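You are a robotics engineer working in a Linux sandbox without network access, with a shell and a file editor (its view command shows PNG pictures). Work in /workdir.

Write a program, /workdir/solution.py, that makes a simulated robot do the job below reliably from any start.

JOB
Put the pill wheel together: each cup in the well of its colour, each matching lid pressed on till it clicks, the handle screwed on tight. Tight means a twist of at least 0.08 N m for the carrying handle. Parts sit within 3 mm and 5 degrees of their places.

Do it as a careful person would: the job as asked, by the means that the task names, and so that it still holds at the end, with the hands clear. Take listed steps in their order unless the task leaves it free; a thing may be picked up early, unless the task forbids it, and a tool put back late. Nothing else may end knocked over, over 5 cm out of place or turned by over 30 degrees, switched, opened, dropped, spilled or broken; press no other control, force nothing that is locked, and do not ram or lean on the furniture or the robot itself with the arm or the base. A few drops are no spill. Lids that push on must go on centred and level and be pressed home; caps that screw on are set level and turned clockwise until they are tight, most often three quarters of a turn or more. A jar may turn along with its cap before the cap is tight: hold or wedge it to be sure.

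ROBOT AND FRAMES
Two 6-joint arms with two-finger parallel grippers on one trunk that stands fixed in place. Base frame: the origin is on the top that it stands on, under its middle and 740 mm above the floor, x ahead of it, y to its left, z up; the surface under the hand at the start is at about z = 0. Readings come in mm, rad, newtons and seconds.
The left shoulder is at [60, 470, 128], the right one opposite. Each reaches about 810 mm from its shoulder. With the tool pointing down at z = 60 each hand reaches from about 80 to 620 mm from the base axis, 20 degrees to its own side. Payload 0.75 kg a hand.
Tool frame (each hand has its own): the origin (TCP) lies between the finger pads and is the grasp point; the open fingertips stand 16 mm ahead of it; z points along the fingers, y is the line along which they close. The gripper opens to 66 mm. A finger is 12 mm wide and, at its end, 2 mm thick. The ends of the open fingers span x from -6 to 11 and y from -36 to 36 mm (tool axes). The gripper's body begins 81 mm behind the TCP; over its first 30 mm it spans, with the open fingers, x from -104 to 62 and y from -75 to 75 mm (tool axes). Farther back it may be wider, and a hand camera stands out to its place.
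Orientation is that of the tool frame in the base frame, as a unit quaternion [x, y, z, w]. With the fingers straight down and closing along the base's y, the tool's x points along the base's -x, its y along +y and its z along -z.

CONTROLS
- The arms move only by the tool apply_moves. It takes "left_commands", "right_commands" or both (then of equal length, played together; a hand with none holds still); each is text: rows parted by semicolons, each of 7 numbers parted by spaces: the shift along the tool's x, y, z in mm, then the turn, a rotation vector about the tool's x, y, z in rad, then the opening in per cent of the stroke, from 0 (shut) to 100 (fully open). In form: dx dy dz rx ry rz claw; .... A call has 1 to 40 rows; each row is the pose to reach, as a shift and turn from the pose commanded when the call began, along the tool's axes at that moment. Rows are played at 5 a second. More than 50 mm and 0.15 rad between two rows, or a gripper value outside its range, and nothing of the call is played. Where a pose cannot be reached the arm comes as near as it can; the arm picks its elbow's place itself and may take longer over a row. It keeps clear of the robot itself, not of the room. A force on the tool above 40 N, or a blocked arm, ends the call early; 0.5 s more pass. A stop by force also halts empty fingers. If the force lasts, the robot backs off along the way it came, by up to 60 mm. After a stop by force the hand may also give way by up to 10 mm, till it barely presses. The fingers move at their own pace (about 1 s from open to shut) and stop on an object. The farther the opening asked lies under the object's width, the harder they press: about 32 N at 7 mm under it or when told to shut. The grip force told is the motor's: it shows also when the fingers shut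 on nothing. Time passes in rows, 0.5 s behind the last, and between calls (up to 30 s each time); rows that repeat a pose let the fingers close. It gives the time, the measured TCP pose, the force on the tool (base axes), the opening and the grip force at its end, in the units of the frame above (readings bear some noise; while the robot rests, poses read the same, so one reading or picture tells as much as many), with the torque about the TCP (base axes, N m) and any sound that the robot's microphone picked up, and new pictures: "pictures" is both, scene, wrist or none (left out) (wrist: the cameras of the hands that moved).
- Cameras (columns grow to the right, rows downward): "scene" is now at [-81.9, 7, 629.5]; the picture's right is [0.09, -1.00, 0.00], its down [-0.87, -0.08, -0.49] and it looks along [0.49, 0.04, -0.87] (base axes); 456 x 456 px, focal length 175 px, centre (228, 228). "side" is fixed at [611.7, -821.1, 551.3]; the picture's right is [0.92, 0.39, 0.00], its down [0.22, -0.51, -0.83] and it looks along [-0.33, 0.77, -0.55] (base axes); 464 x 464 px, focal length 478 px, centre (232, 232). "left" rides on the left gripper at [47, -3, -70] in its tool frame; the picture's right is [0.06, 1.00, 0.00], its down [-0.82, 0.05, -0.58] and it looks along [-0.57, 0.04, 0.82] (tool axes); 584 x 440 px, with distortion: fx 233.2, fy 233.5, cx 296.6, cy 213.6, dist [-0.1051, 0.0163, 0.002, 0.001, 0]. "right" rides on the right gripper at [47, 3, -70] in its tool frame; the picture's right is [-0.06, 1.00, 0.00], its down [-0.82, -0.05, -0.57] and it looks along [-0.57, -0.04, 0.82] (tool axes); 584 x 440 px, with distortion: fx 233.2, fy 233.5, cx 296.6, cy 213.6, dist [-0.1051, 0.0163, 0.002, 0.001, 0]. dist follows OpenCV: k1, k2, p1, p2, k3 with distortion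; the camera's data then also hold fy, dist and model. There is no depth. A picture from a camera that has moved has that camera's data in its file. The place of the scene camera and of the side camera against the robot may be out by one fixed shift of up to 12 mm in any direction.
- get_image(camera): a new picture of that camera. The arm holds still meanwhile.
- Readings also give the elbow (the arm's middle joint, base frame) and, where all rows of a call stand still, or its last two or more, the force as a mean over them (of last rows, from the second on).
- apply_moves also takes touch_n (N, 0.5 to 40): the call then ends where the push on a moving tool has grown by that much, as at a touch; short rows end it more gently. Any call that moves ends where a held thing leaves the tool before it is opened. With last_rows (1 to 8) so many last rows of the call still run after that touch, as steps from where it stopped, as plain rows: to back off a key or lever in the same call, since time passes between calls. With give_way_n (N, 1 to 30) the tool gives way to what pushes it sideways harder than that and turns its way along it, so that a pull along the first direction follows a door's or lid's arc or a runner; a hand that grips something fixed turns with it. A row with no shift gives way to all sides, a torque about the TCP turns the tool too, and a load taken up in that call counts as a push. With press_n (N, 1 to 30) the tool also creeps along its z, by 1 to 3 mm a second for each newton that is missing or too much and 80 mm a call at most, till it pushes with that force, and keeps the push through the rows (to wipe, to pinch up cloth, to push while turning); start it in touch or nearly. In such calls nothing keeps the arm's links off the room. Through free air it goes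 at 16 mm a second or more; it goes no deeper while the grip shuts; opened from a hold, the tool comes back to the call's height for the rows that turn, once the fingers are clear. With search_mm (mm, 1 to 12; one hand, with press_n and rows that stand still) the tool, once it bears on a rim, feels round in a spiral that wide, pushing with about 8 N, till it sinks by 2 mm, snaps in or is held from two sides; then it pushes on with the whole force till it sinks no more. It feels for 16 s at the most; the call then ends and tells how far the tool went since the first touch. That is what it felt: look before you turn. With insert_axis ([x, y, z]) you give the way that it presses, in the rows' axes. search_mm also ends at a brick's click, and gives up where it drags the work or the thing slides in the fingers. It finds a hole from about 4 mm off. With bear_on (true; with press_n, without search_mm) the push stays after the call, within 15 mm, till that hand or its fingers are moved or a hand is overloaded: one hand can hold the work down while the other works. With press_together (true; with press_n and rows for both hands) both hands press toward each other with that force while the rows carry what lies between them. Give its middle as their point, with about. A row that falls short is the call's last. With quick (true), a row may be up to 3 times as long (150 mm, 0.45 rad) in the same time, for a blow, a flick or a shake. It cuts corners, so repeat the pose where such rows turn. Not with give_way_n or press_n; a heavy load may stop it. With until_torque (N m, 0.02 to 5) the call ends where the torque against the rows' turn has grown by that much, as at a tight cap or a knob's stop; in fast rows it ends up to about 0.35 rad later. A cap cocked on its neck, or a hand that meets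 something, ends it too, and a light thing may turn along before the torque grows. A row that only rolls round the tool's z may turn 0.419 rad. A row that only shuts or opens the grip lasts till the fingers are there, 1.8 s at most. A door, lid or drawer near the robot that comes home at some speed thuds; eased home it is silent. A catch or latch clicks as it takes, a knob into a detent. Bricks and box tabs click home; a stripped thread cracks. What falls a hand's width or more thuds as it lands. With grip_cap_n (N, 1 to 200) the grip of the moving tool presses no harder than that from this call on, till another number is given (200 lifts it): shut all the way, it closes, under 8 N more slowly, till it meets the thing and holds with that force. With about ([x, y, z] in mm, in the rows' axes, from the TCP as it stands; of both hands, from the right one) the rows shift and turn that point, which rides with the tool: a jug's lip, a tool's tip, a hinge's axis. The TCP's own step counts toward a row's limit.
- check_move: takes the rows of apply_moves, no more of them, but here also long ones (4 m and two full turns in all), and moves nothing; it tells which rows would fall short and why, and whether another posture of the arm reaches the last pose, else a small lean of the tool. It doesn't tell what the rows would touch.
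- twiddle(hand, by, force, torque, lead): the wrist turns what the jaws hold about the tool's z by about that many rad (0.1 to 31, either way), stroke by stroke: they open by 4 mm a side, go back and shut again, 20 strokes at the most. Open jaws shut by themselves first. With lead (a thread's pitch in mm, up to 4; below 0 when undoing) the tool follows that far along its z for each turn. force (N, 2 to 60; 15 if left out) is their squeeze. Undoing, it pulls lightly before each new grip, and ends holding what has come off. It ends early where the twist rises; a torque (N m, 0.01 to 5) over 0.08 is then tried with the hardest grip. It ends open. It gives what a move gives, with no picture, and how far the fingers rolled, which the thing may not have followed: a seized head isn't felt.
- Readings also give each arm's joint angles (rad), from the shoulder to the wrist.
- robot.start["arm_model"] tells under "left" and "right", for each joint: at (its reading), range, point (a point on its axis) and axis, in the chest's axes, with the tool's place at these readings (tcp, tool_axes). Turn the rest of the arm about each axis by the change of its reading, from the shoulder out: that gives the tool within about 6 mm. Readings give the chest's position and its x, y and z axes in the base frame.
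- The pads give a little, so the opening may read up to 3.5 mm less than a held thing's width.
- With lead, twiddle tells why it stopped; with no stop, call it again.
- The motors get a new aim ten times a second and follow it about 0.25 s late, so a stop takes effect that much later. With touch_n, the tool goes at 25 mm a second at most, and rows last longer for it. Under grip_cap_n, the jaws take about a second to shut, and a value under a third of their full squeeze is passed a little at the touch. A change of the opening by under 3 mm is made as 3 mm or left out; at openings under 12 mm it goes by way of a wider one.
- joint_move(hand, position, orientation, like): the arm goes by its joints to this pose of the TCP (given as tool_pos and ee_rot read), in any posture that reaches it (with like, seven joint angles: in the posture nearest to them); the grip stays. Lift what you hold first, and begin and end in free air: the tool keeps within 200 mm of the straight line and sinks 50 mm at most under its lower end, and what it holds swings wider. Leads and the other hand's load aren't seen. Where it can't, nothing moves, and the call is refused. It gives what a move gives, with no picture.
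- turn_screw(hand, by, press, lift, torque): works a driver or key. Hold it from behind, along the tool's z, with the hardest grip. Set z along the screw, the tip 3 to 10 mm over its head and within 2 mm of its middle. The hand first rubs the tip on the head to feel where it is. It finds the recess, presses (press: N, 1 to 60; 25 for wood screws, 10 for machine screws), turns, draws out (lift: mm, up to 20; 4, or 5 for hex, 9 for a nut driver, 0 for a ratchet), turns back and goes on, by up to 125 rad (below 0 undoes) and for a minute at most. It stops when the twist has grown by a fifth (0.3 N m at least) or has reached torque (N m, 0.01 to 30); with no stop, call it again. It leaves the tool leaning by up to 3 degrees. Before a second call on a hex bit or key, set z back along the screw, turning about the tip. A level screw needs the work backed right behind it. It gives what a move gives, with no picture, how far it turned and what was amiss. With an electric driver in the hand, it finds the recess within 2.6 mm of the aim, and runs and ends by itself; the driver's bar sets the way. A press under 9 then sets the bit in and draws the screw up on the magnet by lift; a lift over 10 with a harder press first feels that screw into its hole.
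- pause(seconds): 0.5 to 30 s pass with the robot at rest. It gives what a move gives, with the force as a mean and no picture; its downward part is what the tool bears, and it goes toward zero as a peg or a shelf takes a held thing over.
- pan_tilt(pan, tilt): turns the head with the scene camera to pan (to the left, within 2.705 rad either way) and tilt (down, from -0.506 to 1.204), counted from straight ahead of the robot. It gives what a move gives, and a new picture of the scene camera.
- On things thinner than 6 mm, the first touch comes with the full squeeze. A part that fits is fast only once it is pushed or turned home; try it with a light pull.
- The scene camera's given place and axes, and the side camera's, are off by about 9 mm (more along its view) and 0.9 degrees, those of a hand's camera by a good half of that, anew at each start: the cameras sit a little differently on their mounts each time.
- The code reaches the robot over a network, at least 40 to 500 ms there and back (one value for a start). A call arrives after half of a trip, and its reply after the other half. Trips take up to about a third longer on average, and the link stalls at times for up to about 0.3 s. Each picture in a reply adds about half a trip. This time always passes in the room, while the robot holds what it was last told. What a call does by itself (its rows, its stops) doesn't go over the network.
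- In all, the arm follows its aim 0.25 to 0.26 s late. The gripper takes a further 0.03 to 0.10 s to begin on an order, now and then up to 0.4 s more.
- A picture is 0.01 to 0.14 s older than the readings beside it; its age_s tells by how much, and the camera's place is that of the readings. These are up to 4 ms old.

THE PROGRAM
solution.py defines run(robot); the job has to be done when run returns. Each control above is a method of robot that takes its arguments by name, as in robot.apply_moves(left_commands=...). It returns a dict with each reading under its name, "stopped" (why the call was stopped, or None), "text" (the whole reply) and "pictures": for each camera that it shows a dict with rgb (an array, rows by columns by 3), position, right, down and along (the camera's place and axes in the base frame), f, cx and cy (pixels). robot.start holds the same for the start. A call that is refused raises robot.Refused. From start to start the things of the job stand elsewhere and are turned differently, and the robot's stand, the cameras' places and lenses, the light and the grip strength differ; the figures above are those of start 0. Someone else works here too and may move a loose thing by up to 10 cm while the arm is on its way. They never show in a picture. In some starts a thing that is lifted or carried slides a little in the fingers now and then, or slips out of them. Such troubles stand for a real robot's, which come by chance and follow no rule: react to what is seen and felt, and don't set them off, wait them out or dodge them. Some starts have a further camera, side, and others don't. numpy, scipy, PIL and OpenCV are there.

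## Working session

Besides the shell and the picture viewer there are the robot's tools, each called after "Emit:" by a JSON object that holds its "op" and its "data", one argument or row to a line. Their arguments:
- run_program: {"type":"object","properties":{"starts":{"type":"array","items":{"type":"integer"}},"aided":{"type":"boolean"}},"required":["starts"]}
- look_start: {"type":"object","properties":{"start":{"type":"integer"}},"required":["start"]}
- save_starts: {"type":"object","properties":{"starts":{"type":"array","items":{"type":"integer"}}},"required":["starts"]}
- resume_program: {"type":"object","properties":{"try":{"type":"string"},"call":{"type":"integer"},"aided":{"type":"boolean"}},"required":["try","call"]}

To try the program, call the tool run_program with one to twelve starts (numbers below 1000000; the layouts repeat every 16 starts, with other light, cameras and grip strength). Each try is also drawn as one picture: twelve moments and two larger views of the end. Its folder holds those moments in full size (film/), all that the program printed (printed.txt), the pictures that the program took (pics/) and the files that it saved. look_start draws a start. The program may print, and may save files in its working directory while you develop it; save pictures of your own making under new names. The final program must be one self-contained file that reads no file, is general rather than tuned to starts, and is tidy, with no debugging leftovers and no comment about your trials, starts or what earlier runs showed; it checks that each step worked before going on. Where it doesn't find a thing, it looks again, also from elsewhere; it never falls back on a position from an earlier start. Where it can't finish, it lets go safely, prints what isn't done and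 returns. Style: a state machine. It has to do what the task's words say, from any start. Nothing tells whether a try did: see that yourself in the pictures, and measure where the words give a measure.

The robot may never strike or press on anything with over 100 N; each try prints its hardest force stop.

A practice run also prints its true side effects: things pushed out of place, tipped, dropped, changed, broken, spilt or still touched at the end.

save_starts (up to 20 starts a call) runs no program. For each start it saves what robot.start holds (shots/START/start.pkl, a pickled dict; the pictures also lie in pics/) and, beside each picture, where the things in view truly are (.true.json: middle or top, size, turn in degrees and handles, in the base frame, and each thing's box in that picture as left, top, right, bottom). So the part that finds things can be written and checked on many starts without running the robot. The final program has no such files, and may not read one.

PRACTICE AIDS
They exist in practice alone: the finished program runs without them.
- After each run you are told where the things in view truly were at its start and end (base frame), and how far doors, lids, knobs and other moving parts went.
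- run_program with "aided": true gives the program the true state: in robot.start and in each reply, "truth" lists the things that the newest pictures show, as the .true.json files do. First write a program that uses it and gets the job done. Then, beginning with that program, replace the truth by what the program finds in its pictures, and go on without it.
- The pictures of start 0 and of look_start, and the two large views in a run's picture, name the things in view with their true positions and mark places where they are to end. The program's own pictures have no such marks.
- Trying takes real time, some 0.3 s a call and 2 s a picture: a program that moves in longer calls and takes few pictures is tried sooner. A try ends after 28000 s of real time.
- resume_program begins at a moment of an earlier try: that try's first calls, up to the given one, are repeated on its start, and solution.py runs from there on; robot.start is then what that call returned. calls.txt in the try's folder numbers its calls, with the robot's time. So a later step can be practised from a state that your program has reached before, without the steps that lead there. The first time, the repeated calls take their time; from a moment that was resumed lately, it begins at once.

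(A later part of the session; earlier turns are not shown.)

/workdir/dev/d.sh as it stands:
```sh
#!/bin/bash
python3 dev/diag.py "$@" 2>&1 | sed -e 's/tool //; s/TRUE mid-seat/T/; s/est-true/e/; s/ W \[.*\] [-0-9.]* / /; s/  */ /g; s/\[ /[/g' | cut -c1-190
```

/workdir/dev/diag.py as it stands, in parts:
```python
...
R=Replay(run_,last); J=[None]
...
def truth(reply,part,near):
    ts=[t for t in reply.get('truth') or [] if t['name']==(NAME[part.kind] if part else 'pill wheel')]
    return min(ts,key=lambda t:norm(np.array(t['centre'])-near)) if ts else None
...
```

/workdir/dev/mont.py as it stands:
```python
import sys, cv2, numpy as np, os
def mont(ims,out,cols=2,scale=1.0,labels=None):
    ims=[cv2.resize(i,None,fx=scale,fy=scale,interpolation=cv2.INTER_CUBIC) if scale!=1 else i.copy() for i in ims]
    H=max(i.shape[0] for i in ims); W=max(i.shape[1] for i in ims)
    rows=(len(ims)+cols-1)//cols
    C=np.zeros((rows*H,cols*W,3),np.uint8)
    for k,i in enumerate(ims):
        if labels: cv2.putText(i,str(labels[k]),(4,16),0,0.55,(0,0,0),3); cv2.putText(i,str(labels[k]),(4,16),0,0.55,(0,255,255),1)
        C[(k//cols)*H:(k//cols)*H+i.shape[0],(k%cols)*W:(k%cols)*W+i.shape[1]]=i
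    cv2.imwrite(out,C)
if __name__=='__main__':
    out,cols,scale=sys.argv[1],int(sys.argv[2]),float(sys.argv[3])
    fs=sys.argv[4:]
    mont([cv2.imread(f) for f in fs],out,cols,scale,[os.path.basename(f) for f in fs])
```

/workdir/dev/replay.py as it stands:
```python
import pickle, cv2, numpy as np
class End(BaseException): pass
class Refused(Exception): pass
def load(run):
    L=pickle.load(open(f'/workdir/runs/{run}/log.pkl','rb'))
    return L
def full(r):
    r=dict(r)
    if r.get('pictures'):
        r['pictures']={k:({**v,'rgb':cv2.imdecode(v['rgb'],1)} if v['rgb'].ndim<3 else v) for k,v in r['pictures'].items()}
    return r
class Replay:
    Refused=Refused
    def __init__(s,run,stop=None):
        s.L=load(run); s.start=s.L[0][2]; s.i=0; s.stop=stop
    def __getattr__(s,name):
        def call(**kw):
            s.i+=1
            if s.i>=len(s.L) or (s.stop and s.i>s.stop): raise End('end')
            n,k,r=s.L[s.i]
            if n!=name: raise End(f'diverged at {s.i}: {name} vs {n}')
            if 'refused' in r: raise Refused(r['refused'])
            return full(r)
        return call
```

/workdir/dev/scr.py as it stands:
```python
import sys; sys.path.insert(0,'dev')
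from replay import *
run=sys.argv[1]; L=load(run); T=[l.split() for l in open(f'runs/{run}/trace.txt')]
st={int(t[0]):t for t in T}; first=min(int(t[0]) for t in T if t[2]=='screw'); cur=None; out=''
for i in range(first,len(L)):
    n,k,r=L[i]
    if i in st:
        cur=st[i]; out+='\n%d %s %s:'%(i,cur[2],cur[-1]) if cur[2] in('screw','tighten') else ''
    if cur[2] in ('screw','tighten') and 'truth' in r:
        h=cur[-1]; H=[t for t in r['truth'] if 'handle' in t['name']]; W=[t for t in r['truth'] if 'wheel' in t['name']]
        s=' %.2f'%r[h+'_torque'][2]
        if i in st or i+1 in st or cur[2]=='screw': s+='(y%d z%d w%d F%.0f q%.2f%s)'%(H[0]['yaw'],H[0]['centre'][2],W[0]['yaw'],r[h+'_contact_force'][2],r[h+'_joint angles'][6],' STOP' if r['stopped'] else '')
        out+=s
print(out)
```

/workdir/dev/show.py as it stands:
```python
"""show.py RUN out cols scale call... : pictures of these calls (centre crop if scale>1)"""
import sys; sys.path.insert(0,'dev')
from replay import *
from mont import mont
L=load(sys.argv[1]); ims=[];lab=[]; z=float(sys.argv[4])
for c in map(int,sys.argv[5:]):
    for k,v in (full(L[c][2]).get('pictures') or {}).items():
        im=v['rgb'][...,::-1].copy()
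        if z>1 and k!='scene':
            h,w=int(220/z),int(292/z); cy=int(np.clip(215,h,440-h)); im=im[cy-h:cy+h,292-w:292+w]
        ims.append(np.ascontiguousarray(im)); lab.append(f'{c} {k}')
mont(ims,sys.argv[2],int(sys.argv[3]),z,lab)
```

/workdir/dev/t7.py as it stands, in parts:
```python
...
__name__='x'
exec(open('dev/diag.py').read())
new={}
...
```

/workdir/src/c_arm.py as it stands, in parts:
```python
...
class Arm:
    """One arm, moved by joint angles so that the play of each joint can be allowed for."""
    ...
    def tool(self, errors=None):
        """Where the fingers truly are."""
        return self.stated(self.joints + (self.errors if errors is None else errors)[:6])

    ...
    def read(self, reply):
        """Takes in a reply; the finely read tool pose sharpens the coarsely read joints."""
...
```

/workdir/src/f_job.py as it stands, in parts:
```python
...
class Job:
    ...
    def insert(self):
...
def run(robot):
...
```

```bash
cd /workdir && python3 - <<'EOF'
import sys; sys.path.insert(0,'dev')
from replay import *
L=load('019_start47')
for i in (330,337,394): print(i,L[i][2]['stopped'],L[i][2]['text'][-520:].replace('\n',' | '),'\n',L[i][1],'\n')
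EOF
ls shots shots/0 shots/0/pics; python3 dev/scr.py 019_start46 | cut -c1-400;  python3 dev/scr.py 019_start43 | cut -c1-400; python3 dev/moves.py 019_start{39,40,41,42,43,44,45,46,47,48} | cut -c1-200
```

```text
330 None  | right_torque: [-0.01, 0.12, 0.01] | right_gripper_width: 58.0 | right_gripper_force: 0.0 | right_joint angles: [0.267, -0.38, 0.0, 2.501, -0.073, 1.342, -0.204] | right_elbow: [6.0, -485.0, 429.1] | right hand out of reach, approached as far as the arm can: row 2 (row 2: the arm would meet the robot's body; short by 11.0 mm and 0.017 rad) | right joints allow a turn about the tool's z of: [1.047, 0.0] | chest position: [0.1, 0.0, 128.0] | chest axes: [[1.0, 0.0, 0.0], [0.0, 1.0, 0.0], [0.0, 0.0, 1.0]] | head pan, tilt: [0.0, 1.051] 
 {'right_commands': '0.47015 -0.24993 3.77847 -0.00749 0.02748 0.00231 87.87879;0.94629 -4.48929 22.49957 -0.01693 0.02183 0.03707 87.87879;0.94629 -4.48929 22.49957 -0.01693 0.02183 0.03707 87.87879', 'pictures': 'none'} 

337 None  | right_torque: [-0.05, 0.13, -0.02] | right_gripper_width: 58.0 | right_gripper_force: 0.1 | right_joint angles: [0.269, -0.368, 0.0, 2.505, -0.075, 1.33, -0.199] | right_elbow: [9.2, -483.9, 429.0] | right hand out of reach, approached as far as the arm can: row 2 (row 2: the arm would meet the robot's body; short by 8.0 mm and 0.017 rad) | right joints allow a turn about the tool's z of: [1.047, 0.0] | chest position: [0.1, 0.0, 128.0] | chest axes: [[1.0, 0.0, 0.0], [0.0, 1.0, 0.0], [0.0, 0.0, 1.0]] | head pan, tilt: [0.0, 1.051] 
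 {'right_commands': '0.22294 0.04584 4.70255 -0.00637 0.02522 0.00031 87.87879;2.21044 -4.51949 22.90064 -0.01955 0.02482 0.03271 87.87879;2.21044 -4.51949 22.90064 -0.01955 0.02482 0.03271 87.87879', 'pictures': 'none'} 

394 None  | right_torque: [-0.03, 0.03, 0.0] | right_gripper_width: 58.0 | right_gripper_force: 0.1 | right_joint angles: [0.264, -0.349, 0.0, 2.52, -0.073, 1.304, -0.197] | right_elbow: [14.9, -482.0, 430.1] | right hand out of reach, approached as far as the arm can: row 2 (row 2: the arm would meet the robot's body; short by 13.0 mm and 0.017 rad) | right joints allow a turn about the tool's z of: [0.873, 0.0] | chest position: [0.1, 0.0, 128.0] | chest axes: [[1.0, 0.0, 0.0], [0.0, 1.0, 0.0], [0.0, 0.0, 1.0]] | head pan, tilt: [0.0, 1.051] 
 {'right_commands': '-1.28679 1.95173 -0.98133 -0.00064 0.00393 -0.00991 87.87879;-3.75787 -0.20277 12.54218 -0.00060 -0.00155 0.00004 87.87879;-3.75787 -0.20277 12.54218 -0.00060 -0.00155 0.00004 87.87879', 'pictures': 'wrist'} 

shots:
0
1
10
11
12
13
14
15
2
3
4
5
6
7
8
9

shots/0:
pics
start.pkl

shots/0/pics:
000_left.json
000_left.png
000_left.true.json
000_right.json
000_right.png
000_right.true.json
000_scene.json
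000_scene.png
000_scene.true.json
000_side.json
000_side.png
000_side.true.json

359 screw right: 0.01(y39 z53 w-90 F10 q-2.77) -0.02(y-37 z53 w-90 F4 q-1.43 STOP) 0.02(y-41 z53 w-90 F-5 q-1.36) 0.06(y137 z52 w-100 F-1 q1.79) 0.05(y77 z52 w-108 F-2 q2.84)
372 screw right: 0.04(y73 z52 w-108 F9 q-2.76) 0.00(y-107 z51 w-107 F5 q0.41) 0.02(y112 z51 w-108 F-2 q2.87)
382 screw right: 0.02(y108 z51 w-108 F10 q-2.76) 0.03(y-73 z50 w-108 F5 q0.41) 0.01(y146 z50 w-108 F4 q2.86)
392 screw right: 0.05(y143 z49 w-108 F14 q-2.76) -0.11(y38 z49 w-108 F4 q-0.92 STOP) 0.12(y35 z49 w-108 F-3 q-0.87)
395 tighten right: 0.12(y35 z49 w-108 F12 q-0.87) 0.15 0.14 0.13 0.14 0.16 0.15 0.14 0.16 0.15 0.19 0.15 0.17 0.15 0.15 0.21 0.12 0.30(y24 z49 w-108 F6 q-0.68)

346 screw right: 0.03(y45 z53 w-97 F9 q-2.79) 0.00(y-136 z52 w-97 F4 q0.37) 0.03(y83 z52 w-115 F4 q2.83)
356 screw right: 0.03(y80 z52 w-115 F9 q-2.70) 0.04(y-101 z51 w-115 F5 q0.46) 0.04(y124 z51 w-115 F8 q2.83)
366 screw right: 0.01(y120 z51 w-115 F6 q-2.70) 0.00(y-62 z50 w-115 F4 q0.46) 0.02(y163 z50 w-115 F8 q2.82)
376 screw right: -0.01(y159 z50 w-115 F9 q-2.70) -0.18(y39 z49 w-115 F-0 q-0.60 STOP) 0.17(y36 z49 w-115 F1 q-0.55)
379 tighten right: 0.18(y36 z49 w-115 F7 q-0.55) 0.13 0.15 0.15 0.21 0.18 0.17 0.16 0.20 0.35(y30 z49 w-115 F9 q-0.45)
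== 019_start39
 call 350 carrying handle [[132.0, -90.0, 15.0]] -> [132.0, -90.0, 82.0] tilt 89 hand 47 away [[135.0, -134.0, 99.0]]
 call 351 carrying handle [[132.0, -90.0, 82.0]] -> [129.0, -109.0, 102.0] tilt 14 hand 62 away [[153.0, -104.0, 159.0]]
 call 352 carrying handle [[129.0, -109.0, 102.0]] -> [136.0, -99.0, 108.0] tilt 1 hand 63 away [[161.0, -102.0, 166.0]]
 call 353 carrying handle [[136.0, -99.0, 108.0]] -> [102.0, -90.0, 47.0] tilt 1 hand 63 away [[129.0, -89.0, 104.0]]
== 019_start40
 call 161 pill cup lid [[446.0, -382.0, 7.0]] -> [403.0, -327.0, 7.0] tilt 0 hand 88 away [[444.0, -381.0, 63.0]]
 call 414 pill cup [[340.0, 28.0, 29.0]] -> [337.0, 36.0, 29.0] tilt 0 hand 92 away [[403.0, 51.0, 91.0]]
 call 414 pill cup lid [[340.0, 28.0, 47.0]] -> [337.0, 36.0, 47.0] tilt 0 hand 81 away [[403.0, 51.0, 91.0]]
== 019_start41
 call 344 carrying handle [[245.0, -186.0, 108.0]] -> [251.0, -212.0, 47.0] tilt 1 hand 45 away [[257.0, -212.0, 92.0]]
== 019_start42
 call 310 STOP stopped in row 2 (right hand): the held thing left the tool; the commanded pose is now the measured 
== 019_start43
 call 5 pill wheel [[228.0, -22.0, 11.0]] -> [282.0, -45.0, 11.0] tilt 0 hand 95 away [[248.0, -18.0, 95.0]]
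 call 348 pill cup [[218.0, -36.0, 29.0], [249.0, 14.0, 29.0], [307.0, 19.0, 29.0], [347.0, -22.0, 29.0], [341.0, -79.0, 29.0], [291.0, -108.0, 29.0], [237.0, -89.0, 29.0]] -> [221.0, -15.0, 29.0] til
 call 348 pill cup [[218.0, -36.0, 29.0], [249.0, 14.0, 29.0], [307.0, 19.0, 29.0], [347.0, -22.0, 29.0], [341.0, -79.0, 29.0], [291.0, -108.0, 29.0], [237.0, -89.0, 29.0]] -> [266.0, 22.0, 29.0] tilt
 call 348 pill cup [[218.0, -36.0, 29.0], [249.0, 14.0, 29.0], [307.0, 19.0, 29.0], [347.0, -22.0, 29.0], [341.0, -79.0, 29.0], [291.0, -108.0, 29.0], [237.0, -89.0, 29.0]] -> [323.0, 9.0, 29.0] tilt 
 call 348 pill cup [[218.0, -36.0, 29.0], [249.0, 14.0, 29.0], [307.0, 19.0, 29.0], [347.0, -22.0, 29.0], [341.0, -79.0, 29.0], [291.0, -108.0, 29.0], [237.0, -89.0, 29.0]] -> [348.0, -43.0, 29.0] til
 call 348 pill cup [[218.0, -36.0, 29.0], [249.0, 14.0, 29.0], [307.0, 19.0, 29.0], [347.0, -22.0, 29.0], [341.0, -79.0, 29.0], [291.0, -108.0, 29.0], [237.0, -89.0, 29.0]] -> [323.0, -95.0, 29.0] til
 call 348 pill cup [[218.0, -36.0, 29.0], [249.0, 14.0, 29.0], [307.0, 19.0, 29.0], [347.0, -22.0, 29.0], [341.0, -79.0, 29.0], [291.0, -108.0, 29.0], [237.0, -89.0, 29.0]] -> [267.0, -108.0, 29.0] ti
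 call 348 pill cup [[218.0, -36.0, 29.0], [249.0, 14.0, 29.0], [307.0, 19.0, 29.0], [347.0, -22.0, 29.0], [341.0, -79.0, 29.0], [291.0, -108.0, 29.0], [237.0, -89.0, 29.0]] -> [222.0, -72.0, 29.0] til
 call 348 pill cup lid [[218.0, -36.0, 47.0], [249.0, 14.0, 47.0], [307.0, 19.0, 47.0], [347.0, -22.0, 47.0], [341.0, -79.0, 47.0], [291.0, -108.0, 47.0], [237.0, -89.0, 47.0]] -> [221.0, -15.0, 47.0]
 call 348 pill cup lid [[218.0, -36.0, 47.0], [249.0, 14.0, 47.0], [307.0, 19.0, 47.0], [347.0, -22.0, 47.0], [341.0, -79.0, 47.0], [291.0, -108.0, 47.0], [237.0, -89.0, 47.0]] -> [266.0, 22.0, 47.0] 
 call 348 pill cup lid [[218.0, -36.0, 47.0], [249.0, 14.0, 47.0], [307.0, 19.0, 47.0], [347.0, -22.0, 47.0], [341.0, -79.0, 47.0], [291.0, -108.0, 47.0], [237.0, -89.0, 47.0]] -> [323.0, 9.0, 47.0] t
 call 348 pill cup lid [[218.0, -36.0, 47.0], [249.0, 14.0, 47.0], [307.0, 19.0, 47.0], [347.0, -22.0, 47.0], [341.0, -79.0, 47.0], [291.0, -108.0, 47.0], [237.0, -89.0, 47.0]] -> [348.0, -43.0, 47.0]
 call 348 pill cup lid [[218.0, -36.0, 47.0], [249.0, 14.0, 47.0], [307.0, 19.0, 47.0], [347.0, -22.0, 47.0], [341.0, -79.0, 47.0], [291.0, -108.0, 47.0], [237.0, -89.0, 47.0]] -> [323.0, -95.0, 47.0]
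 call 348 pill cup lid [[218.0, -36.0, 47.0], [249.0, 14.0, 47.0], [307.0, 19.0, 47.0], [347.0, -22.0, 47.0], [341.0, -79.0, 47.0], [291.0, -108.0, 47.0], [237.0, -89.0, 47.0]] -> [267.0, -108.0, 47.0
 call 348 pill cup lid [[218.0, -36.0, 47.0], [249.0, 14.0, 47.0], [307.0, 19.0, 47.0], [347.0, -22.0, 47.0], [341.0, -79.0, 47.0], [291.0, -108.0, 47.0], [237.0, -89.0, 47.0]] -> [222.0, -72.0, 47.0]
== 019_start44
 call 35 pill cup [[308.0, 443.0, 20.0]] -> [296.0, 392.0, 20.0] tilt 0 hand 100 away [[316.0, 448.0, 100.0]]
 call 259 STOP stopped in row 2 (right hand): the held thing left the tool; the commanded pose is now the measured 
 call 260 pill cup [[328.0, 70.0, 29.0], [370.0, 33.0, 30.0], [368.0, -25.0, 29.0]] -> [321.0, 77.0, 29.0] tilt 0 hand 71 away [[368.0, 25.0, 40.0]]
 call 260 pill cup lid [[328.0, 70.0, 47.0], [369.0, 34.0, 49.0]] -> [321.0, 77.0, 47.0] tilt 0 hand 70 away [[368.0, 25.0, 40.0]]
 call 393 pill cup [[240.0, 11.0, 29.0], [264.0, 63.0, 29.0], [365.0, 42.0, 29.0], [367.0, -15.0, 29.0], [323.0, -52.0, 29.0], [267.0, -40.0, 29.0]] -> [239.0, 20.0, 29.0] tilt 0 hand 89 away [[302.0,
 call 393 pill cup [[240.0, 11.0, 29.0], [264.0, 63.0, 29.0], [365.0, 42.0, 29.0], [367.0, -15.0, 29.0], [323.0, -52.0, 29.0], [267.0, -40.0, 29.0]] -> [270.0, 69.0, 29.0] tilt 0 hand 88 away [[302.0,
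 call 393 pill cup [[240.0, 11.0, 29.0], [264.0, 63.0, 29.0], [365.0, 42.0, 29.0], [367.0, -15.0, 29.0], [323.0, -52.0, 29.0], [267.0, -40.0, 29.0]] -> [367.0, 33.0, 29.0] tilt 0 hand 91 away [[302.0,
 call 393 pill cup [[240.0, 11.0, 29.0], [264.0, 63.0, 29.0], [365.0, 42.0, 29.0], [367.0, -15.0, 29.0], [323.0, -52.0, 29.0], [267.0, -40.0, 29.0]] -> [360.0, -24.0, 29.0] tilt 0 hand 95 away [[302.0
 call 393 pill cup [[240.0, 11.0, 29.0], [264.0, 63.0, 29.0], [365.0, 42.0, 29.0], [367.0, -15.0, 29.0], [323.0, -52.0, 29.0], [267.0, -40.0, 29.0]] -> [311.0, -54.0, 29.0] tilt 0 hand 95 away [[302.0
 call 393 pill cup [[240.0, 11.0, 29.0], [264.0, 63.0, 29.0], [365.0, 42.0, 29.0], [367.0, -15.0, 29.0], [323.0, -52.0, 29.0], [267.0, -40.0, 29.0]] -> [257.0, -34.0, 29.0] tilt 0 hand 93 away [[302.0
 call 393 pill cup lid [[240.0, 11.0, 47.0], [264.0, 63.0, 47.0], [365.0, 42.0, 47.0], [367.0, -15.0, 47.0], [323.0, -52.0, 47.0], [267.0, -40.0, 47.0]] -> [239.0, 20.0, 47.0] tilt 0 hand 78 away [[30
 call 393 pill cup lid [[240.0, 11.0, 47.0], [264.0, 63.0, 47.0], [365.0, 42.0, 47.0], [367.0, -15.0, 47.0], [323.0, -52.0, 47.0], [267.0, -40.0, 47.0]] -> [270.0, 69.0, 47.0] tilt 0 hand 76 away [[30
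 call 393 pill cup lid [[240.0, 11.0, 47.0], [264.0, 63.0, 47.0], [365.0, 42.0, 47.0], [367.0, -15.0, 47.0], [323.0, -52.0, 47.0], [267.0, -40.0, 47.0]] -> [367.0, 33.0, 47.0] tilt 0 hand 80 away [[30
 call 393 pill cup lid [[240.0, 11.0, 47.0], [264.0, 63.0, 47.0], [365.0, 42.0, 47.0], [367.0, -15.0, 47.0], [323.0, -52.0, 47.0], [267.0, -40.0, 47.0]] -> [360.0, -24.0, 47.0] tilt 0 hand 84 away [[3
 call 393 pill cup lid [[240.0, 11.0, 47.0], [264.0, 63.0, 47.0], [365.0, 42.0, 47.0], [367.0, -15.0, 47.0], [323.0, -52.0, 47.0], [267.0, -40.0, 47.0]] -> [311.0, -54.0, 47.0] tilt 0 hand 84 away [[3
 call 393 pill cup lid [[240.0, 11.0, 47.0], [264.0, 63.0, 47.0], [365.0, 42.0, 47.0], [367.0, -15.0, 47.0], [323.0, -52.0, 47.0], [267.0, -40.0, 47.0]] -> [257.0, -34.0, 47.0] tilt 0 hand 82 away [[3
 call 414 pill cup [[239.0, 20.0, 29.0], [270.0, 68.0, 29.0], [311.0, -55.0, 29.0], [257.0, -34.0, 29.0]] -> [242.0, 10.0, 29.0] tilt 0 hand 90 away [[308.0, 6.0, 89.0]]
 call 414 pill cup [[239.0, 20.0, 29.0], [270.0, 68.0, 29.0], [311.0, -55.0, 29.0], [257.0, -34.0, 29.0]] -> [271.0, 60.0, 29.0] tilt 0 hand 89 away [[308.0, 6.0, 89.0]]
 call 414 pill cup [[239.0, 20.0, 29.0], [270.0, 68.0, 29.0], [311.0, -55.0, 29.0], [257.0, -34.0, 29.0]] -> [317.0, -62.0, 29.0] tilt 0 hand 91 away [[308.0, 6.0, 89.0]]
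 call 414 pill cup [[239.0, 20.0, 29.0], [270.0, 68.0, 29.0], [311.0, -55.0, 29.0], [257.0, -34.0, 29.0]] -> [263.0, -44.0, 29.0] tilt 0 hand 91 away [[308.0, 6.0, 89.0]]
 call 414 pill cup lid [[239.0, 20.0, 47.0], [270.0, 68.0, 47.0], [311.0, -55.0, 47.0], [257.0, -34.0, 47.0]] -> [242.0, 10.0, 47.0] tilt 0 hand 79 away [[308.0, 6.0, 89.0]]
 call 414 pill cup lid [[239.0, 20.0, 47.0], [270.0, 68.0, 47.0], [311.0, -55.0, 47.0], [257.0, -34.0, 47.0]] -> [271.0, 60.0, 47.0] tilt 0 hand 78 away [[308.0, 6.0, 89.0]]
 call 414 pill cup lid [[239.0, 20.0, 47.0], [270.0, 68.0, 47.0], [311.0, -55.0, 47.0], [257.0, -34.0, 47.0]] -> [317.0, -62.0, 47.0] tilt 0 hand 81 away [[308.0, 6.0, 89.0]]
 call 414 pill cup lid [[239.0, 20.0, 47.0], [270.0, 68.0, 47.0], [311.0, -55.0, 47.0], [257.0, -34.0, 47.0]] -> [263.0, -44.0, 47.0] tilt 0 hand 80 away [[308.0, 6.0, 89.0]]
 call 424 pill cup [[242.0, 14.0, 29.0], [271.0, 64.0, 29.0], [317.0, -57.0, 29.0], [262.0, -39.0, 29.0]] -> [245.0, 6.0, 29.0] tilt 0 hand 88 away [[311.0, 3.0, 87.0]]
 call 424 pill cup [[242.0, 14.0, 29.0], [271.0, 64.0, 29.0], [317.0, -57.0, 29.0], [262.0, -39.0, 29.0]] -> [273.0, 56.0, 29.0] tilt 0 hand 87 away [[311.0, 3.0, 87.0]]
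 call 424 pill cup [[242.0, 14.0, 29.0], [271.0, 64.0, 29.0], [317.0, -57.0, 29.0], [262.0, -39.0, 29.0]] -> [321.0, -64.0, 29.0] tilt 0 hand 89 away [[311.0, 3.0, 87.0]]
 call 424 pill cup [[242.0, 14.0, 29.0], [271.0, 64.0, 29.0], [317.0, -57.0, 29.0], [262.0, -39.0, 29.0]] -> [266.0, -47.0, 29.0] tilt 0 hand 89 away [[311.0, 3.0, 87.0]]
 call 424 pill cup lid [[242.0, 14.0, 47.0], [271.0, 64.0, 47.0], [317.0, -57.0, 47.0], [262.0, -39.0, 47.0]] -> [245.0, 6.0, 47.0] tilt 0 hand 77 away [[311.0, 3.0, 87.0]]
 call 424 pill cup lid [[242.0, 14.0, 47.0], [271.0, 64.0, 47.0], [317.0, -57.0, 47.0], [262.0, -39.0, 47.0]] -> [273.0, 56.0, 47.0] tilt 0 hand 76 away [[311.0, 3.0, 87.0]]
 call 424 pill cup lid [[242.0, 14.0, 47.0], [271.0, 64.0, 47.0], [317.0, -57.0, 47.0], [262.0, -39.0, 47.0]] -> [321.0, -64.0, 47.0] tilt 0 hand 79 away [[311.0, 3.0, 87.0]]
 call 424 pill cup lid [[242.0, 14.0, 47.0], [271.0, 64.0, 47.0], [317.0, -57.0, 47.0], [262.0, -39.0, 47.0]] -> [266.0, -47.0, 47.0] tilt 0 hand 78 away [[311.0, 3.0, 87.0]]
== 019_start45
== 019_start46
 call 362 pill cup [[255.0, 1.0, 29.0], [280.0, 53.0, 29.0], [336.0, 66.0, 29.0], [381.0, 29.0, 29.0], [381.0, -28.0, 29.0], [335.0, -64.0, 29.0], [280.0, -51.0, 29.0]] -> [256.0, 14.0, 29.0] tilt 0 h
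 call 362 pill cup [[255.0, 1.0, 29.0], [280.0, 53.0, 29.0], [336.0, 66.0, 29.0], [381.0, 29.0, 29.0], [381.0, -28.0, 29.0], [335.0, -64.0, 29.0], [280.0, -51.0, 29.0]] -> [290.0, 60.0, 29.0] tilt 0 h
 call 362 pill cup [[255.0, 1.0, 29.0], [280.0, 53.0, 29.0], [336.0, 66.0, 29.0], [381.0, 29.0, 29.0], [381.0, -28.0, 29.0], [335.0, -64.0, 29.0], [280.0, -51.0, 29.0]] -> [347.0, 63.0, 29.0] tilt 0 h
 call 362 pill cup [[255.0, 1.0, 29.0], [280.0, 53.0, 29.0], [336.0, 66.0, 29.0], [381.0, 29.0, 29.0], [381.0, -28.0, 29.0], [335.0, -64.0, 29.0], [280.0, -51.0, 29.0]] -> [385.0, 19.0, 29.0] tilt 0 h
 call 362 pill cup [[255.0, 1.0, 29.0], [280.0, 53.0, 29.0], [336.0, 66.0, 29.0], [381.0, 29.0, 29.0], [381.0, -28.0, 29.0], [335.0, -64.0, 29.0], [280.0, -51.0, 29.0]] -> [375.0, -37.0, 29.0] tilt 0 
 call 362 pill cup [[255.0, 1.0, 29.0], [280.0, 53.0, 29.0], [336.0, 66.0, 29.0], [381.0, 29.0, 29.0], [381.0, -28.0, 29.0], [335.0, -64.0, 29.0], [280.0, -51.0, 29.0]] -> [323.0, -65.0, 29.0] tilt 0 
 call 362 pill cup [[255.0, 1.0, 29.0], [280.0, 53.0, 29.0], [336.0, 66.0, 29.0], [381.0, 29.0, 29.0], [381.0, -28.0, 29.0], [335.0, -64.0, 29.0], [280.0, -51.0, 29.0]] -> [272.0, -42.0, 29.0] tilt 0 
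 call 362 pill cup lid [[255.0, 1.0, 47.0], [280.0, 53.0, 47.0], [336.0, 66.0, 47.0], [381.0, 29.0, 47.0], [381.0, -28.0, 47.0], [335.0, -64.0, 47.0], [280.0, -51.0, 47.0]] -> [256.0, 14.0, 47.0] tilt
 call 362 pill cup lid [[255.0, 1.0, 47.0], [280.0, 53.0, 47.0], [336.0, 66.0, 47.0], [381.0, 29.0, 47.0], [381.0, -28.0, 47.0], [335.0, -64.0, 47.0], [280.0, -51.0, 47.0]] -> [290.0, 60.0, 47.0] tilt
 call 362 pill cup lid [[255.0, 1.0, 47.0], [280.0, 53.0, 47.0], [336.0, 66.0, 47.0], [381.0, 29.0, 47.0], [381.0, -28.0, 47.0], [335.0, -64.0, 47.0], [280.0, -51.0, 47.0]] -> [347.0, 63.0, 47.0] tilt
 call 362 pill cup lid [[255.0, 1.0, 47.0], [280.0, 53.0, 47.0], [336.0, 66.0, 47.0], [381.0, 29.0, 47.0], [381.0, -28.0, 47.0], [335.0, -64.0, 47.0], [280.0, -51.0, 47.0]] -> [385.0, 19.0, 47.0] tilt
 call 362 pill cup lid [[255.0, 1.0, 47.0], [280.0, 53.0, 47.0], [336.0, 66.0, 47.0], [381.0, 29.0, 47.0], [381.0, -28.0, 47.0], [335.0, -64.0, 47.0], [280.0, -51.0, 47.0]] -> [375.0, -37.0, 47.0] til
 call 362 pill cup lid [[255.0, 1.0, 47.0], [280.0, 53.0, 47.0], [336.0, 66.0, 47.0], [381.0, 29.0, 47.0], [381.0, -28.0, 47.0], [335.0, -64.0, 47.0], [280.0, -51.0, 47.0]] -> [323.0, -65.0, 47.0] til
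 call 362 pill cup lid [[255.0, 1.0, 47.0], [280.0, 53.0, 47.0], [336.0, 66.0, 47.0], [381.0, 29.0, 47.0], [381.0, -28.0, 47.0], [335.0, -64.0, 47.0], [280.0, -51.0, 47.0]] -> [272.0, -42.0, 47.0] til
 call 363 pill cup [[290.0, 60.0, 29.0], [347.0, 63.0, 29.0], [385.0, 19.0, 29.0], [375.0, -37.0, 29.0], [323.0, -65.0, 29.0]] -> [298.0, 62.0, 29.0] tilt 0 hand 95 away [[322.0, -6.0, 90.0]]
 call 363 pill cup [[290.0, 60.0, 29.0], [347.0, 63.0, 29.0], [385.0, 19.0, 29.0], [375.0, -37.0, 29.0], [323.0, -65.0, 29.0]] -> [355.0, 58.0, 29.0] tilt 0 hand 95 away [[322.0, -6.0, 90.0]]
 call 363 pill cup [[290.0, 60.0, 29.0], [347.0, 63.0, 29.0], [385.0, 19.0, 29.0], [375.0, -37.0, 29.0], [323.0, -65.0, 29.0]] -> [387.0, 10.0, 29.0] tilt 0 hand 91 away [[322.0, -6.0, 90.0]]
 call 363 pill cup [[290.0, 60.0, 29.0], [347.0, 63.0, 29.0], [385.0, 19.0, 29.0], [375.0, -37.0, 29.0], [323.0, -65.0, 29.0]] -> [369.0, -44.0, 29.0] tilt 0 hand 86 away [[322.0, -6.0, 90.0]]
 call 363 pill cup [[290.0, 60.0, 29.0], [347.0, 63.0, 29.0], [385.0, 19.0, 29.0], [375.0, -37.0, 29.0], [323.0, -65.0, 29.0]] -> [315.0, -66.0, 29.0] tilt 0 hand 86 away [[322.0, -6.0, 90.0]]
 call 363 pill cup lid [[290.0, 60.0, 47.0], [347.0, 63.0, 47.0], [385.0, 19.0, 47.0], [375.0, -37.0, 47.0], [323.0, -65.0, 47.0]] -> [298.0, 62.0, 47.0] tilt 0 hand 84 away [[322.0, -6.0, 90.0]]
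 call 363 pill cup lid [[290.0, 60.0, 47.0], [347.0, 63.0, 47.0], [385.0, 19.0, 47.0], [375.0, -37.0, 47.0], [323.0, -65.0, 47.0]] -> [355.0, 58.0, 47.0] tilt 0 hand 84 away [[322.0, -6.0, 90.0]]
 call 363 pill cup lid [[290.0, 60.0, 47.0], [347.0, 63.0, 47.0], [385.0, 19.0, 47.0], [375.0, -37.0, 47.0], [323.0, -65.0, 47.0]] -> [387.0, 10.0, 47.0] tilt 0 hand 80 away [[322.0, -6.0, 90.0]]
 call 363 pill cup lid [[290.0, 60.0, 47.0], [347.0, 63.0, 47.0], [385.0, 19.0, 47.0], [375.0, -37.0, 47.0], [323.0, -65.0, 47.0]] -> [369.0, -44.0, 47.0] tilt 0 hand 75 away [[322.0, -6.0, 90.0]]
 call 363 pill cup lid [[290.0, 60.0, 47.0], [347.0, 63.0, 47.0], [385.0, 19.0, 47.0], [375.0, -37.0, 47.0], [323.0, -65.0, 47.0]] -> [315.0, -66.0, 47.0] tilt 0 hand 75 away [[322.0, -6.0, 90.0]]
== 019_start47
 call 34 pill cup [[430.0, 188.0, 20.0]] -> [379.0, 150.0, 20.0] tilt 0 hand 104 away [[431.0, 182.0, 104.0]]
== 019_start48
```

Emit:
{"op": "save_starts", "data": {
  "starts": [100,101,102,103,104,105,106,107,108,109,110,111,112,113,114,115,116,117,118,119]
}}

```text
shots/100: start.pkl, pics/000_scene.true.json, pics/000_right.true.json, pics/000_left.true.json, pics/000_side.true.json
shots/101: start.pkl, pics/000_scene.true.json, pics/000_right.true.json, pics/000_left.true.json, pics/000_side.true.json
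shots/102: start.pkl, pics/000_scene.true.json, pics/000_right.true.json, pics/000_left.true.json, pics/000_side.true.json
shots/103: start.pkl, pics/000_scene.true.json, pics/000_right.true.json, pics/000_left.true.json, pics/000_side.true.json
shots/104: start.pkl, pics/000_scene.true.json, pics/000_right.true.json, pics/000_left.true.json, pics/000_side.true.json
shots/105: start.pkl, pics/000_scene.true.json, pics/000_right.true.json, pics/000_left.true.json, pics/000_side.true.json
shots/106: start.pkl, pics/000_scene.true.json, pics/000_right.true.json, pics/000_left.true.json, pics/000_side.true.json
shots/107: start.pkl, pics/000_scene.true.json, pics/000_right.true.json, pics/000_left.true.json, pics/000_side.true.json
shots/108: start.pkl, pics/000_scene.true.json, pics/000_right.true.json, pics/000_left.true.json, pics/000_side.true.json
shots/109: start.pkl, pics/000_scene.true.json, pics/000_right.true.json, pics/000_left.true.json, pics/000_side.true.json
shots/110: start.pkl, pics/000_scene.true.json, pics/000_right.true.json, pics/000_left.true.json, pics/000_side.true.json
shots/111: start.pkl, pics/000_scene.true.json, pics/000_right.true.json, pics/000_left.true.json, pics/000_side.true.json
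shots/112: start.pkl, pics/000_scene.true.json, pics/000_right.true.json, pics/000_left.true.json, pics/000_side.true.json
shots/113: start.pkl, pics/000_scene.true.json, pics/000_right.true.json, pics/000_left.true.json, pics/000_side.true.json
shots/114: start.pkl, pics/000_scene.true.json, pics/000_right.true.json, pics/000_left.true.json, pics/000_side.true.json
shots/115: start.pkl, pics/000_scene.true.json, pics/000_right.true.json, pics/000_left.true.json, pics/000_side.true.json
shots/116: start.pkl, pics/000_scene.true.json, pics/000_right.true.json, pics/000_left.true.json, pics/000_side.true.json
shots/117: start.pkl, pics/000_scene.true.json, pics/000_right.true.json, pics/000_left.true.json, pics/000_side.true.json
shots/118: start.pkl, pics/000_scene.true.json, pics/000_right.true.json, pics/000_left.true.json, pics/000_side.true.json
shots/119: start.pkl, pics/000_scene.true.json, pics/000_right.true.json, pics/000_left.true.json, pics/000_side.true.json
```

```bash
cd /workdir && cat > dev/t8.py <<'EOF'
import sys
__name__='x'
exec(open('dev/diag.py').read())
_p3=_p
def play(self,commands,*a,**k):
    last=commands[-1]
    r=_p3(self,commands,*a,**k)
    if R.i>=first:
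        w=truth(self.reply,None,np.zeros(3))
        print(R.i,len(commands),'lead',1000*(last-self.joints)[:5] if not r else '','tool',self.tool()[:3,3],'F',self.force,'T',np.round(self.torque,2).tolist(),w and (w['centre'],w['yaw']),r and self.reply['stopped'][-150:])
    return r
Arm.play=play
def out(s): pass
try: run(R)
except BaseException as e: print(repr(e))
EOF
(python3 dev/t8.py 019_start46 356 374 > /tmp/a.txt 2>&1 & python3 dev/t8.py 019_start43 343 358 > /tmp/b.txt 2>&1; wait); cat /tmp/a.txt /tmp/b.txt | sed 's/  */ /g'
```

```text
356 2 lead [ -1.9 -23.9 -0.1 -0.4 -10.8] tool [322.7 -1.1 93.3] F [1.8 3.5 1.5] T [-0.23, 0.13, -0.01] ([321.0, 0.0, 11.0], -90.0) None
357 2 lead [ -2.0 -23.3 2.6 -0.1 -11.7] tool [322.9 -0.7 91.9] F [2.0 2.4 1.1] T [-0.23, 0.12, 0.05] ([321.0, 0.0, 11.0], -90.0) None
358 2 lead [ -2.0 -21.0 2.9 -0.1 -12.8] tool [322.9 -0.7 90.8] F [-0.2 0.7 6.0] T [-0.35, -0.1, 0.02] ([321.0, 1.0, 11.0], -90.0) None
359 1 lead [ 0.5 -7.6 6.8 -3.2 -4.2] tool [322.7 -0.6 90.8] F [ 3.1 6.4 10.0] T [-0.08, 0.19, 0.01] ([321.0, 1.0, 11.0], -90.0) None
360 71 lead tool [322.4 1.8 90.5] F [-0.3 1.0 3.7] T [0.08, -0.16, -0.02] ([321.0, 1.0, 11.0], -90.0) stopped in row 19 (right hand): the torque grew by the amount asked; the commanded pose is now the measured one
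361 1 lead [-0.3 6.4 -8.9 -0.9 3.5] tool [322.4 1.9 90.6] F [-3.5 -6.6 -5.0] T [0.24, 0.05, 0.02] ([321.0, 1.0, 11.0], -90.0) None
363 53 lead [ 4.2 -33.8 1.0 -4.6 -0.5] tool [323.6 -1.4 89.5] F [ 4.8 6.6 -1.8] T [-0.07, 0.31, 0.05] ([321.0, 1.0, 11.0], -108.0) None
364 3 lead [ 3.7 -33.9 1.2 -3.4 -0.3] tool [323.6 -1.4 89.5] F [ 4.4 7.0 -1.9] T [-0.07, 0.29, 0.03] ([321.0, 1.0, 11.0], -108.0) None
365 4 lead [ 2.6 -20.5 -2.2 -1.7 2.9] tool [323.6 -0.9 95.7] F [ 1.6 3.0 -1.0] T [0.04, -0.05, 0.03] ([321.0, 1.0, 11.0], -108.0) None
366 6 lead [ 2.3 -22.6 -16.2 -2.0 10.1] tool [323.6 -1.1 143.3] F [-0.4 0.0 -2.3] T [0.11, -0.06, -0.03] ([321.0, 1.0, 11.0], -108.0) None
369 63 lead [ 1.0 -9.3 -10.5 2.1 2.9] tool [323.4 1.4 124.0] F [-4.5 -7.0 -2.7] T [0.07, -0.01, 0.0] ([321.0, 1.0, 11.0], -108.0) None
370 9 lead [-4.2 -6.7 4.6 2.4 -4.2] tool [324.1 2.0 93.0] F [0.6 1.5 1.5] T [-0.07, 0.05, 0.06] ([321.0, 1.0, 11.0], -108.0) None
371 4 lead [-1.3 -8.3 4.4 0.3 -4.3] tool [325.1 1.3 92.1] F [1.0 1.0 2.9] T [-0.08, -0.04, 0.01] ([321.0, 1.0, 11.0], -108.0) None
372 1 lead [-0.8 2.9 9.2 -3.4 -5.7] tool [325.2 1.2 92.1] F [0.6 3.1 9.3] T [-0.03, 0.05, 0.04] ([321.0, 1.0, 11.0], -108.0) None
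374 71 lead [ -1.2 -30.4 -1.0 -3.5 4.5] tool [324.8 1.3 90.6] F [-0.1 2.0 -2.4] T [0.28, 0.01, 0.02] ([321.0, 0.0, 11.0], -108.0) None
End('end')
343 2 lead [ 3.4 -5.2 4.1 -1.5 -9.9] tool [276.2 -41.1 94.4] F [ 0.1 -0.7 2.5] T [-0.19, 0.12, -0.02] ([284.0, -44.0, 11.0], -97.0) None
344 2 lead [ 3.3 -7.0 3.9 -0.1 -8.1] tool [276.5 -41.0 91.0] F [-0.8 0.0 3.6] T [0.15, 0.16, 0.01] ([284.0, -43.0, 11.0], -97.0) None
345 2 lead [ 3.2 -5.0 8.8 -0.1 -15.0] tool [276.5 -40.9 90.9] F [ 0.7 -2.2 10.5] T [-0.17, 0.25, -0.04] ([284.0, -43.0, 11.0], -97.0) None
346 1 lead [ 2.4 5.6 8.2 0.6 -3.4] tool [276.4 -41.0 90.8] F [-0.4 -1.6 8.8] T [0.09, 0.04, 0.03] ([284.0, -43.0, 11.0], -97.0) None
348 71 lead [-0.1 4.1 -8.3 1.2 0.2] tool [273.8 -41.9 89.7] F [-3.9 -5.9 4.2] T [0.04, -0.17, 0.03] ([281.0, -44.0, 11.0], -115.0) None
349 3 lead [ 0.0 4.2 -8.3 0.8 0.4] tool [273.8 -41.9 89.7] F [-2.3 -2.9 5.9] T [-0.12, -0.12, 0.04] ([281.0, -43.0, 11.0], -115.0) None
350 4 lead [ 0.7 -2.9 -8.3 -0.2 0.5] tool [273.8 -42.2 86.3] F [-1.7 -2.3 1.2] T [-0.08, 0.03, 0.03] ([281.0, -43.0, 11.0], -115.0) None
351 6 lead [ 1.2 -46.0 -14.0 0.2 9.4] tool [274.4 -41.1 122.0] F [-0.7 0.2 -2.5] T [0.11, -0.1, 0.01] ([281.0, -43.0, 11.0], -115.0) None
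353 62 lead [ 3.2 -44.7 -4.2 -2.5 0.6] tool [276.5 -42.6 123.8] F [2.1 6.1 0.5] T [-0.08, 0.1, 0.0] ([281.0, -43.0, 11.0], -115.0) None
354 9 lead [ 4.2 -5.3 -0.9 -2.0 1.0] tool [273.7 -40.8 91.1] F [0.5 1.3 2.2] T [-0.1, 0.08, -0.06] ([281.0, -43.0, 11.0], -115.0) None
355 4 lead [ 5.5 -5.6 -1.1 -2.9 0.8] tool [274.1 -41.1 90.9] F [0.4 0.1 3.6] T [-0.09, 0.03, -0.02] ([281.0, -43.0, 11.0], -115.0) None
356 1 lead [ 5.0 5.3 6.5 -3.3 1.5] tool [274.0 -41.1 90.8] F [1.6 1.0 9.1] T [-0.12, -0.01, 0.03] ([281.0, -43.0, 11.0], -115.0) None
358 70 lead [ 1.2 -11.8 6.3 -4.8 2.2] tool [274.0 -40.7 89.8] F [1.7 4.1 7.7] T [0.01, 0.0, 0.04] ([281.0, -43.0, 11.0], -115.0) None
End('end')
```

```bash
cd /workdir && dev/d.sh 019_start44 397 412 | cut -c1-150; python3 dev/show.py 019_start44 dev/a.png 3 1 400 404 407
```

```text
397 r n 6 [302.4 10.9 141.2] F [-0.3 -0.4 -3.2] op 44.8 
== regrip handle
400 r n63 [306.2 11.5 124.8] F [0.7 0.7 1.2] op 48.6 
 fit wheel r12 sup 0.11 n 49 step [-0.8 -0.6 -0.5] [0.3 -0.1 -0.1]
 fit wheel r20 sup 0.10 n 44 step [-0.2 -0.5 -0.3] [0.1 -0.2 -0.2]
== survey handle
402 r n44 [348.7 -467.0 251.5] F [4.1 0.2 1.9] op 48.6 
== regrip handle
404 l n21 [312.1 11.5 118.4] F [-2.1 4.7 -1.1] op 48.0 
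 fit wheel r12 sup 0.18 n 83 step [1.9 1.2 0.1] [-0.0 -0.7 -0.1]
 fit wheel r20 sup 0.20 n 93 step [1.1 1.3 -0.0] [-0.0 -0.7 -0.4]
== survey handle
405 l n26 [362.3 465.6 249.8] F [3.7 0.0 2.0] op 48.0 
== regrip handle
407 l n21 [311.4 11.3 119.8] F [-3.5 5.3 -1.1] op 48.0 
 fit wheel r12 sup 0.19 n 84 step [1.4 1.4 0.0] [-0.1 -0.7 -0.4]
 fit wheel r20 sup 0.23 n 101 step [0.5 0.9 -0.0] [0.2 -0.9 -1.0]
== survey handle
408 l n26 [360.9 466.9 249.1] F [4.0 -1.1 1.4] op 48.0 
== regrip handle
410 l n21 [313.3 9.7 119.5] F [-2.7 6.5 -2.1] op 48.0 
 fit wheel r12 sup 0.25 n 108 step [0.2 0.9 -0.0] [0.1 -0.8 -0.7]
 fit wheel r20 sup 0.62 n 272 step [1.1 0.9 -0.1] [0.2 0.1 -4.4]
 fit wheel r20 sup 0.84 n 372 step [1.1 0.9 -0.1] [0.1 0.3 -5.2]
411 l n 9 [309.6 8.6 89.0] F [0.9 -1.2 2.2] op 48.0 
412 l n 4 [307.2 7.4 88.2] F [-1.1 -2.0 5.1] op 30.4 
== screw handle
End('end')
```

View /workdir/dev/a.png

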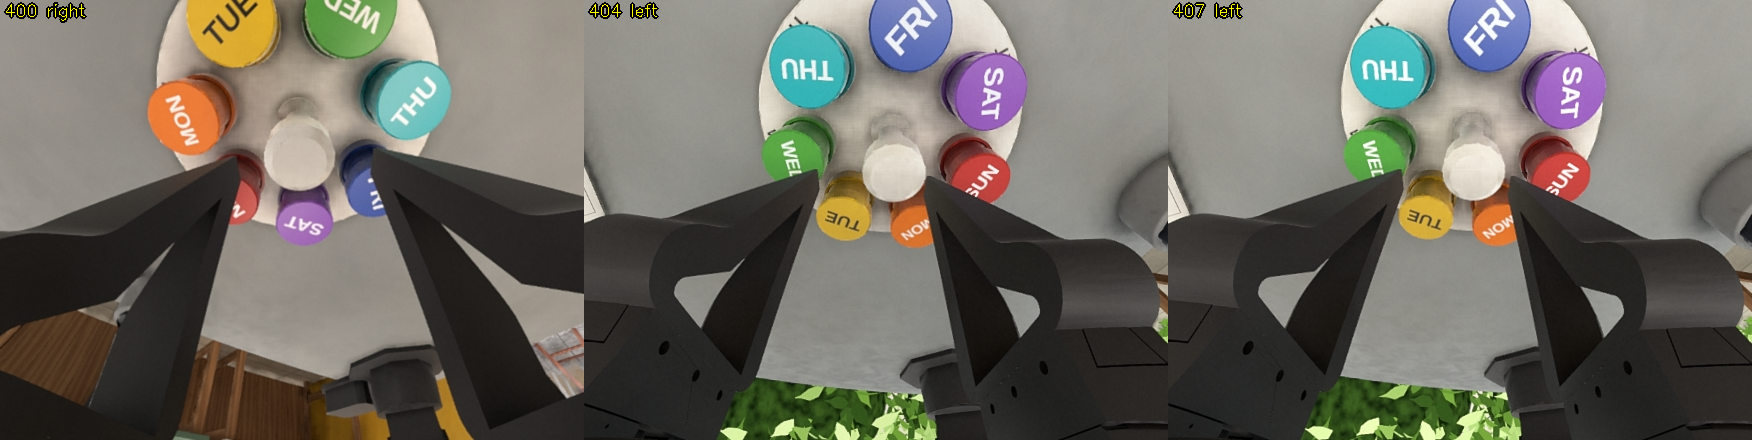

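Emit:
{"op": "save_starts", "data": {
  "starts": [120,121,122,123,124,125,126,127,128,129,130,131,132,133,134,135,136,137,138,139]
}}

```text
shots/120: start.pkl, pics/000_scene.true.json, pics/000_right.true.json, pics/000_left.true.json, pics/000_side.true.json
shots/121: start.pkl, pics/000_scene.true.json, pics/000_right.true.json, pics/000_left.true.json, pics/000_side.true.json
shots/122: start.pkl, pics/000_scene.true.json, pics/000_right.true.json, pics/000_left.true.json, pics/000_side.true.json
shots/123: start.pkl, pics/000_scene.true.json, pics/000_right.true.json, pics/000_left.true.json, pics/000_side.true.json
shots/124: start.pkl, pics/000_scene.true.json, pics/000_right.true.json, pics/000_left.true.json, pics/000_side.true.json
shots/125: start.pkl, pics/000_scene.true.json, pics/000_right.true.json, pics/000_left.true.json, pics/000_side.true.json
shots/126: start.pkl, pics/000_scene.true.json, pics/000_right.true.json, pics/000_left.true.json, pics/000_side.true.json
shots/127: start.pkl, pics/000_scene.true.json, pics/000_right.true.json, pics/000_left.true.json, pics/000_side.true.json
shots/128: start.pkl, pics/000_scene.true.json, pics/000_right.true.json, pics/000_left.true.json, pics/000_side.true.json
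shots/129: start.pkl, pics/000_scene.true.json, pics/000_right.true.json, pics/000_left.true.json, pics/000_side.true.json
shots/130: start.pkl, pics/000_scene.true.json, pics/000_right.true.json, pics/000_left.true.json, pics/000_side.true.json
shots/131: start.pkl, pics/000_scene.true.json, pics/000_right.true.json, pics/000_left.true.json, pics/000_side.true.json
shots/132: start.pkl, pics/000_scene.true.json, pics/000_right.true.json, pics/000_left.true.json, pics/000_side.true.json
shots/133: start.pkl, pics/000_scene.true.json, pics/000_right.true.json, pics/000_left.true.json, pics/000_side.true.json
shots/134: start.pkl, pics/000_scene.true.json, pics/000_right.true.json, pics/000_left.true.json, pics/000_side.true.json
shots/135: start.pkl, pics/000_scene.true.json, pics/000_right.true.json, pics/000_left.true.json, pics/000_side.true.json
shots/136: start.pkl, pics/000_scene.true.json, pics/000_right.true.json, pics/000_left.true.json, pics/000_side.true.json
shots/137: start.pkl, pics/000_scene.true.json, pics/000_right.true.json, pics/000_left.true.json, pics/000_side.true.json
shots/138: start.pkl, pics/000_scene.true.json, pics/000_right.true.json, pics/000_left.true.json, pics/000_side.true.json
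shots/139: start.pkl, pics/000_scene.true.json, pics/000_right.true.json, pics/000_left.true.json, pics/000_side.true.json
```

```bash
cd /workdir && python3 - <<'EOF'
import cv2,numpy as np
for cam,crop,name in (('scene',np.s_[130:340,70:390],'a'),('right',np.s_[0:300,60:520],'b')):
    ims=[cv2.imread(f'shots/{s}/pics/000_{cam}.png')[crop] for s in range(100,140)]
    ims=[cv2.resize(i,(240,int(240*i.shape[0]/i.shape[1])),interpolation=cv2.INTER_AREA) for i in ims]
    cv2.imwrite(f'dev/{name}.png',np.vstack([np.hstack(ims[r*8:r*8+8]) for r in range(5)]))
EOF
head -c 600 shots/100/pics/000_right.true.json
```

```text
{"time_s": 0.0, "things": [{"name": "pill wheel", "centre": [257.0, -35.0, 11.0], "size": [210.0, 210.0, 21.0], "yaw": -95.0, "tilt": 0, "foot_top_z": [0.0, 21.0], "box": [387, -26, 603, 140]}, {"name": "pill cup", "centre": [279.0, 291.0, 20.0], "size": [36.0, 36.0, 40.0], "yaw": -116.0, "tilt": 0, "foot_top_z": [0.0, 40.0]}, {"name": "pill cup", "centre": [493.0, 199.0, 20.0], "size": [36.0, 36.0, 40.0], "yaw": 176.0, "tilt": 0, "foot_top_z": [0.0, 40.0]}, {"name": "pill cup", "centre": [418.0, 9.0, 20.0], "size": [36.0, 36.0, 40.0], "yaw": 107.0, "tilt": 0, "foot_top_z": [0.0, 40.0], "box":
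```

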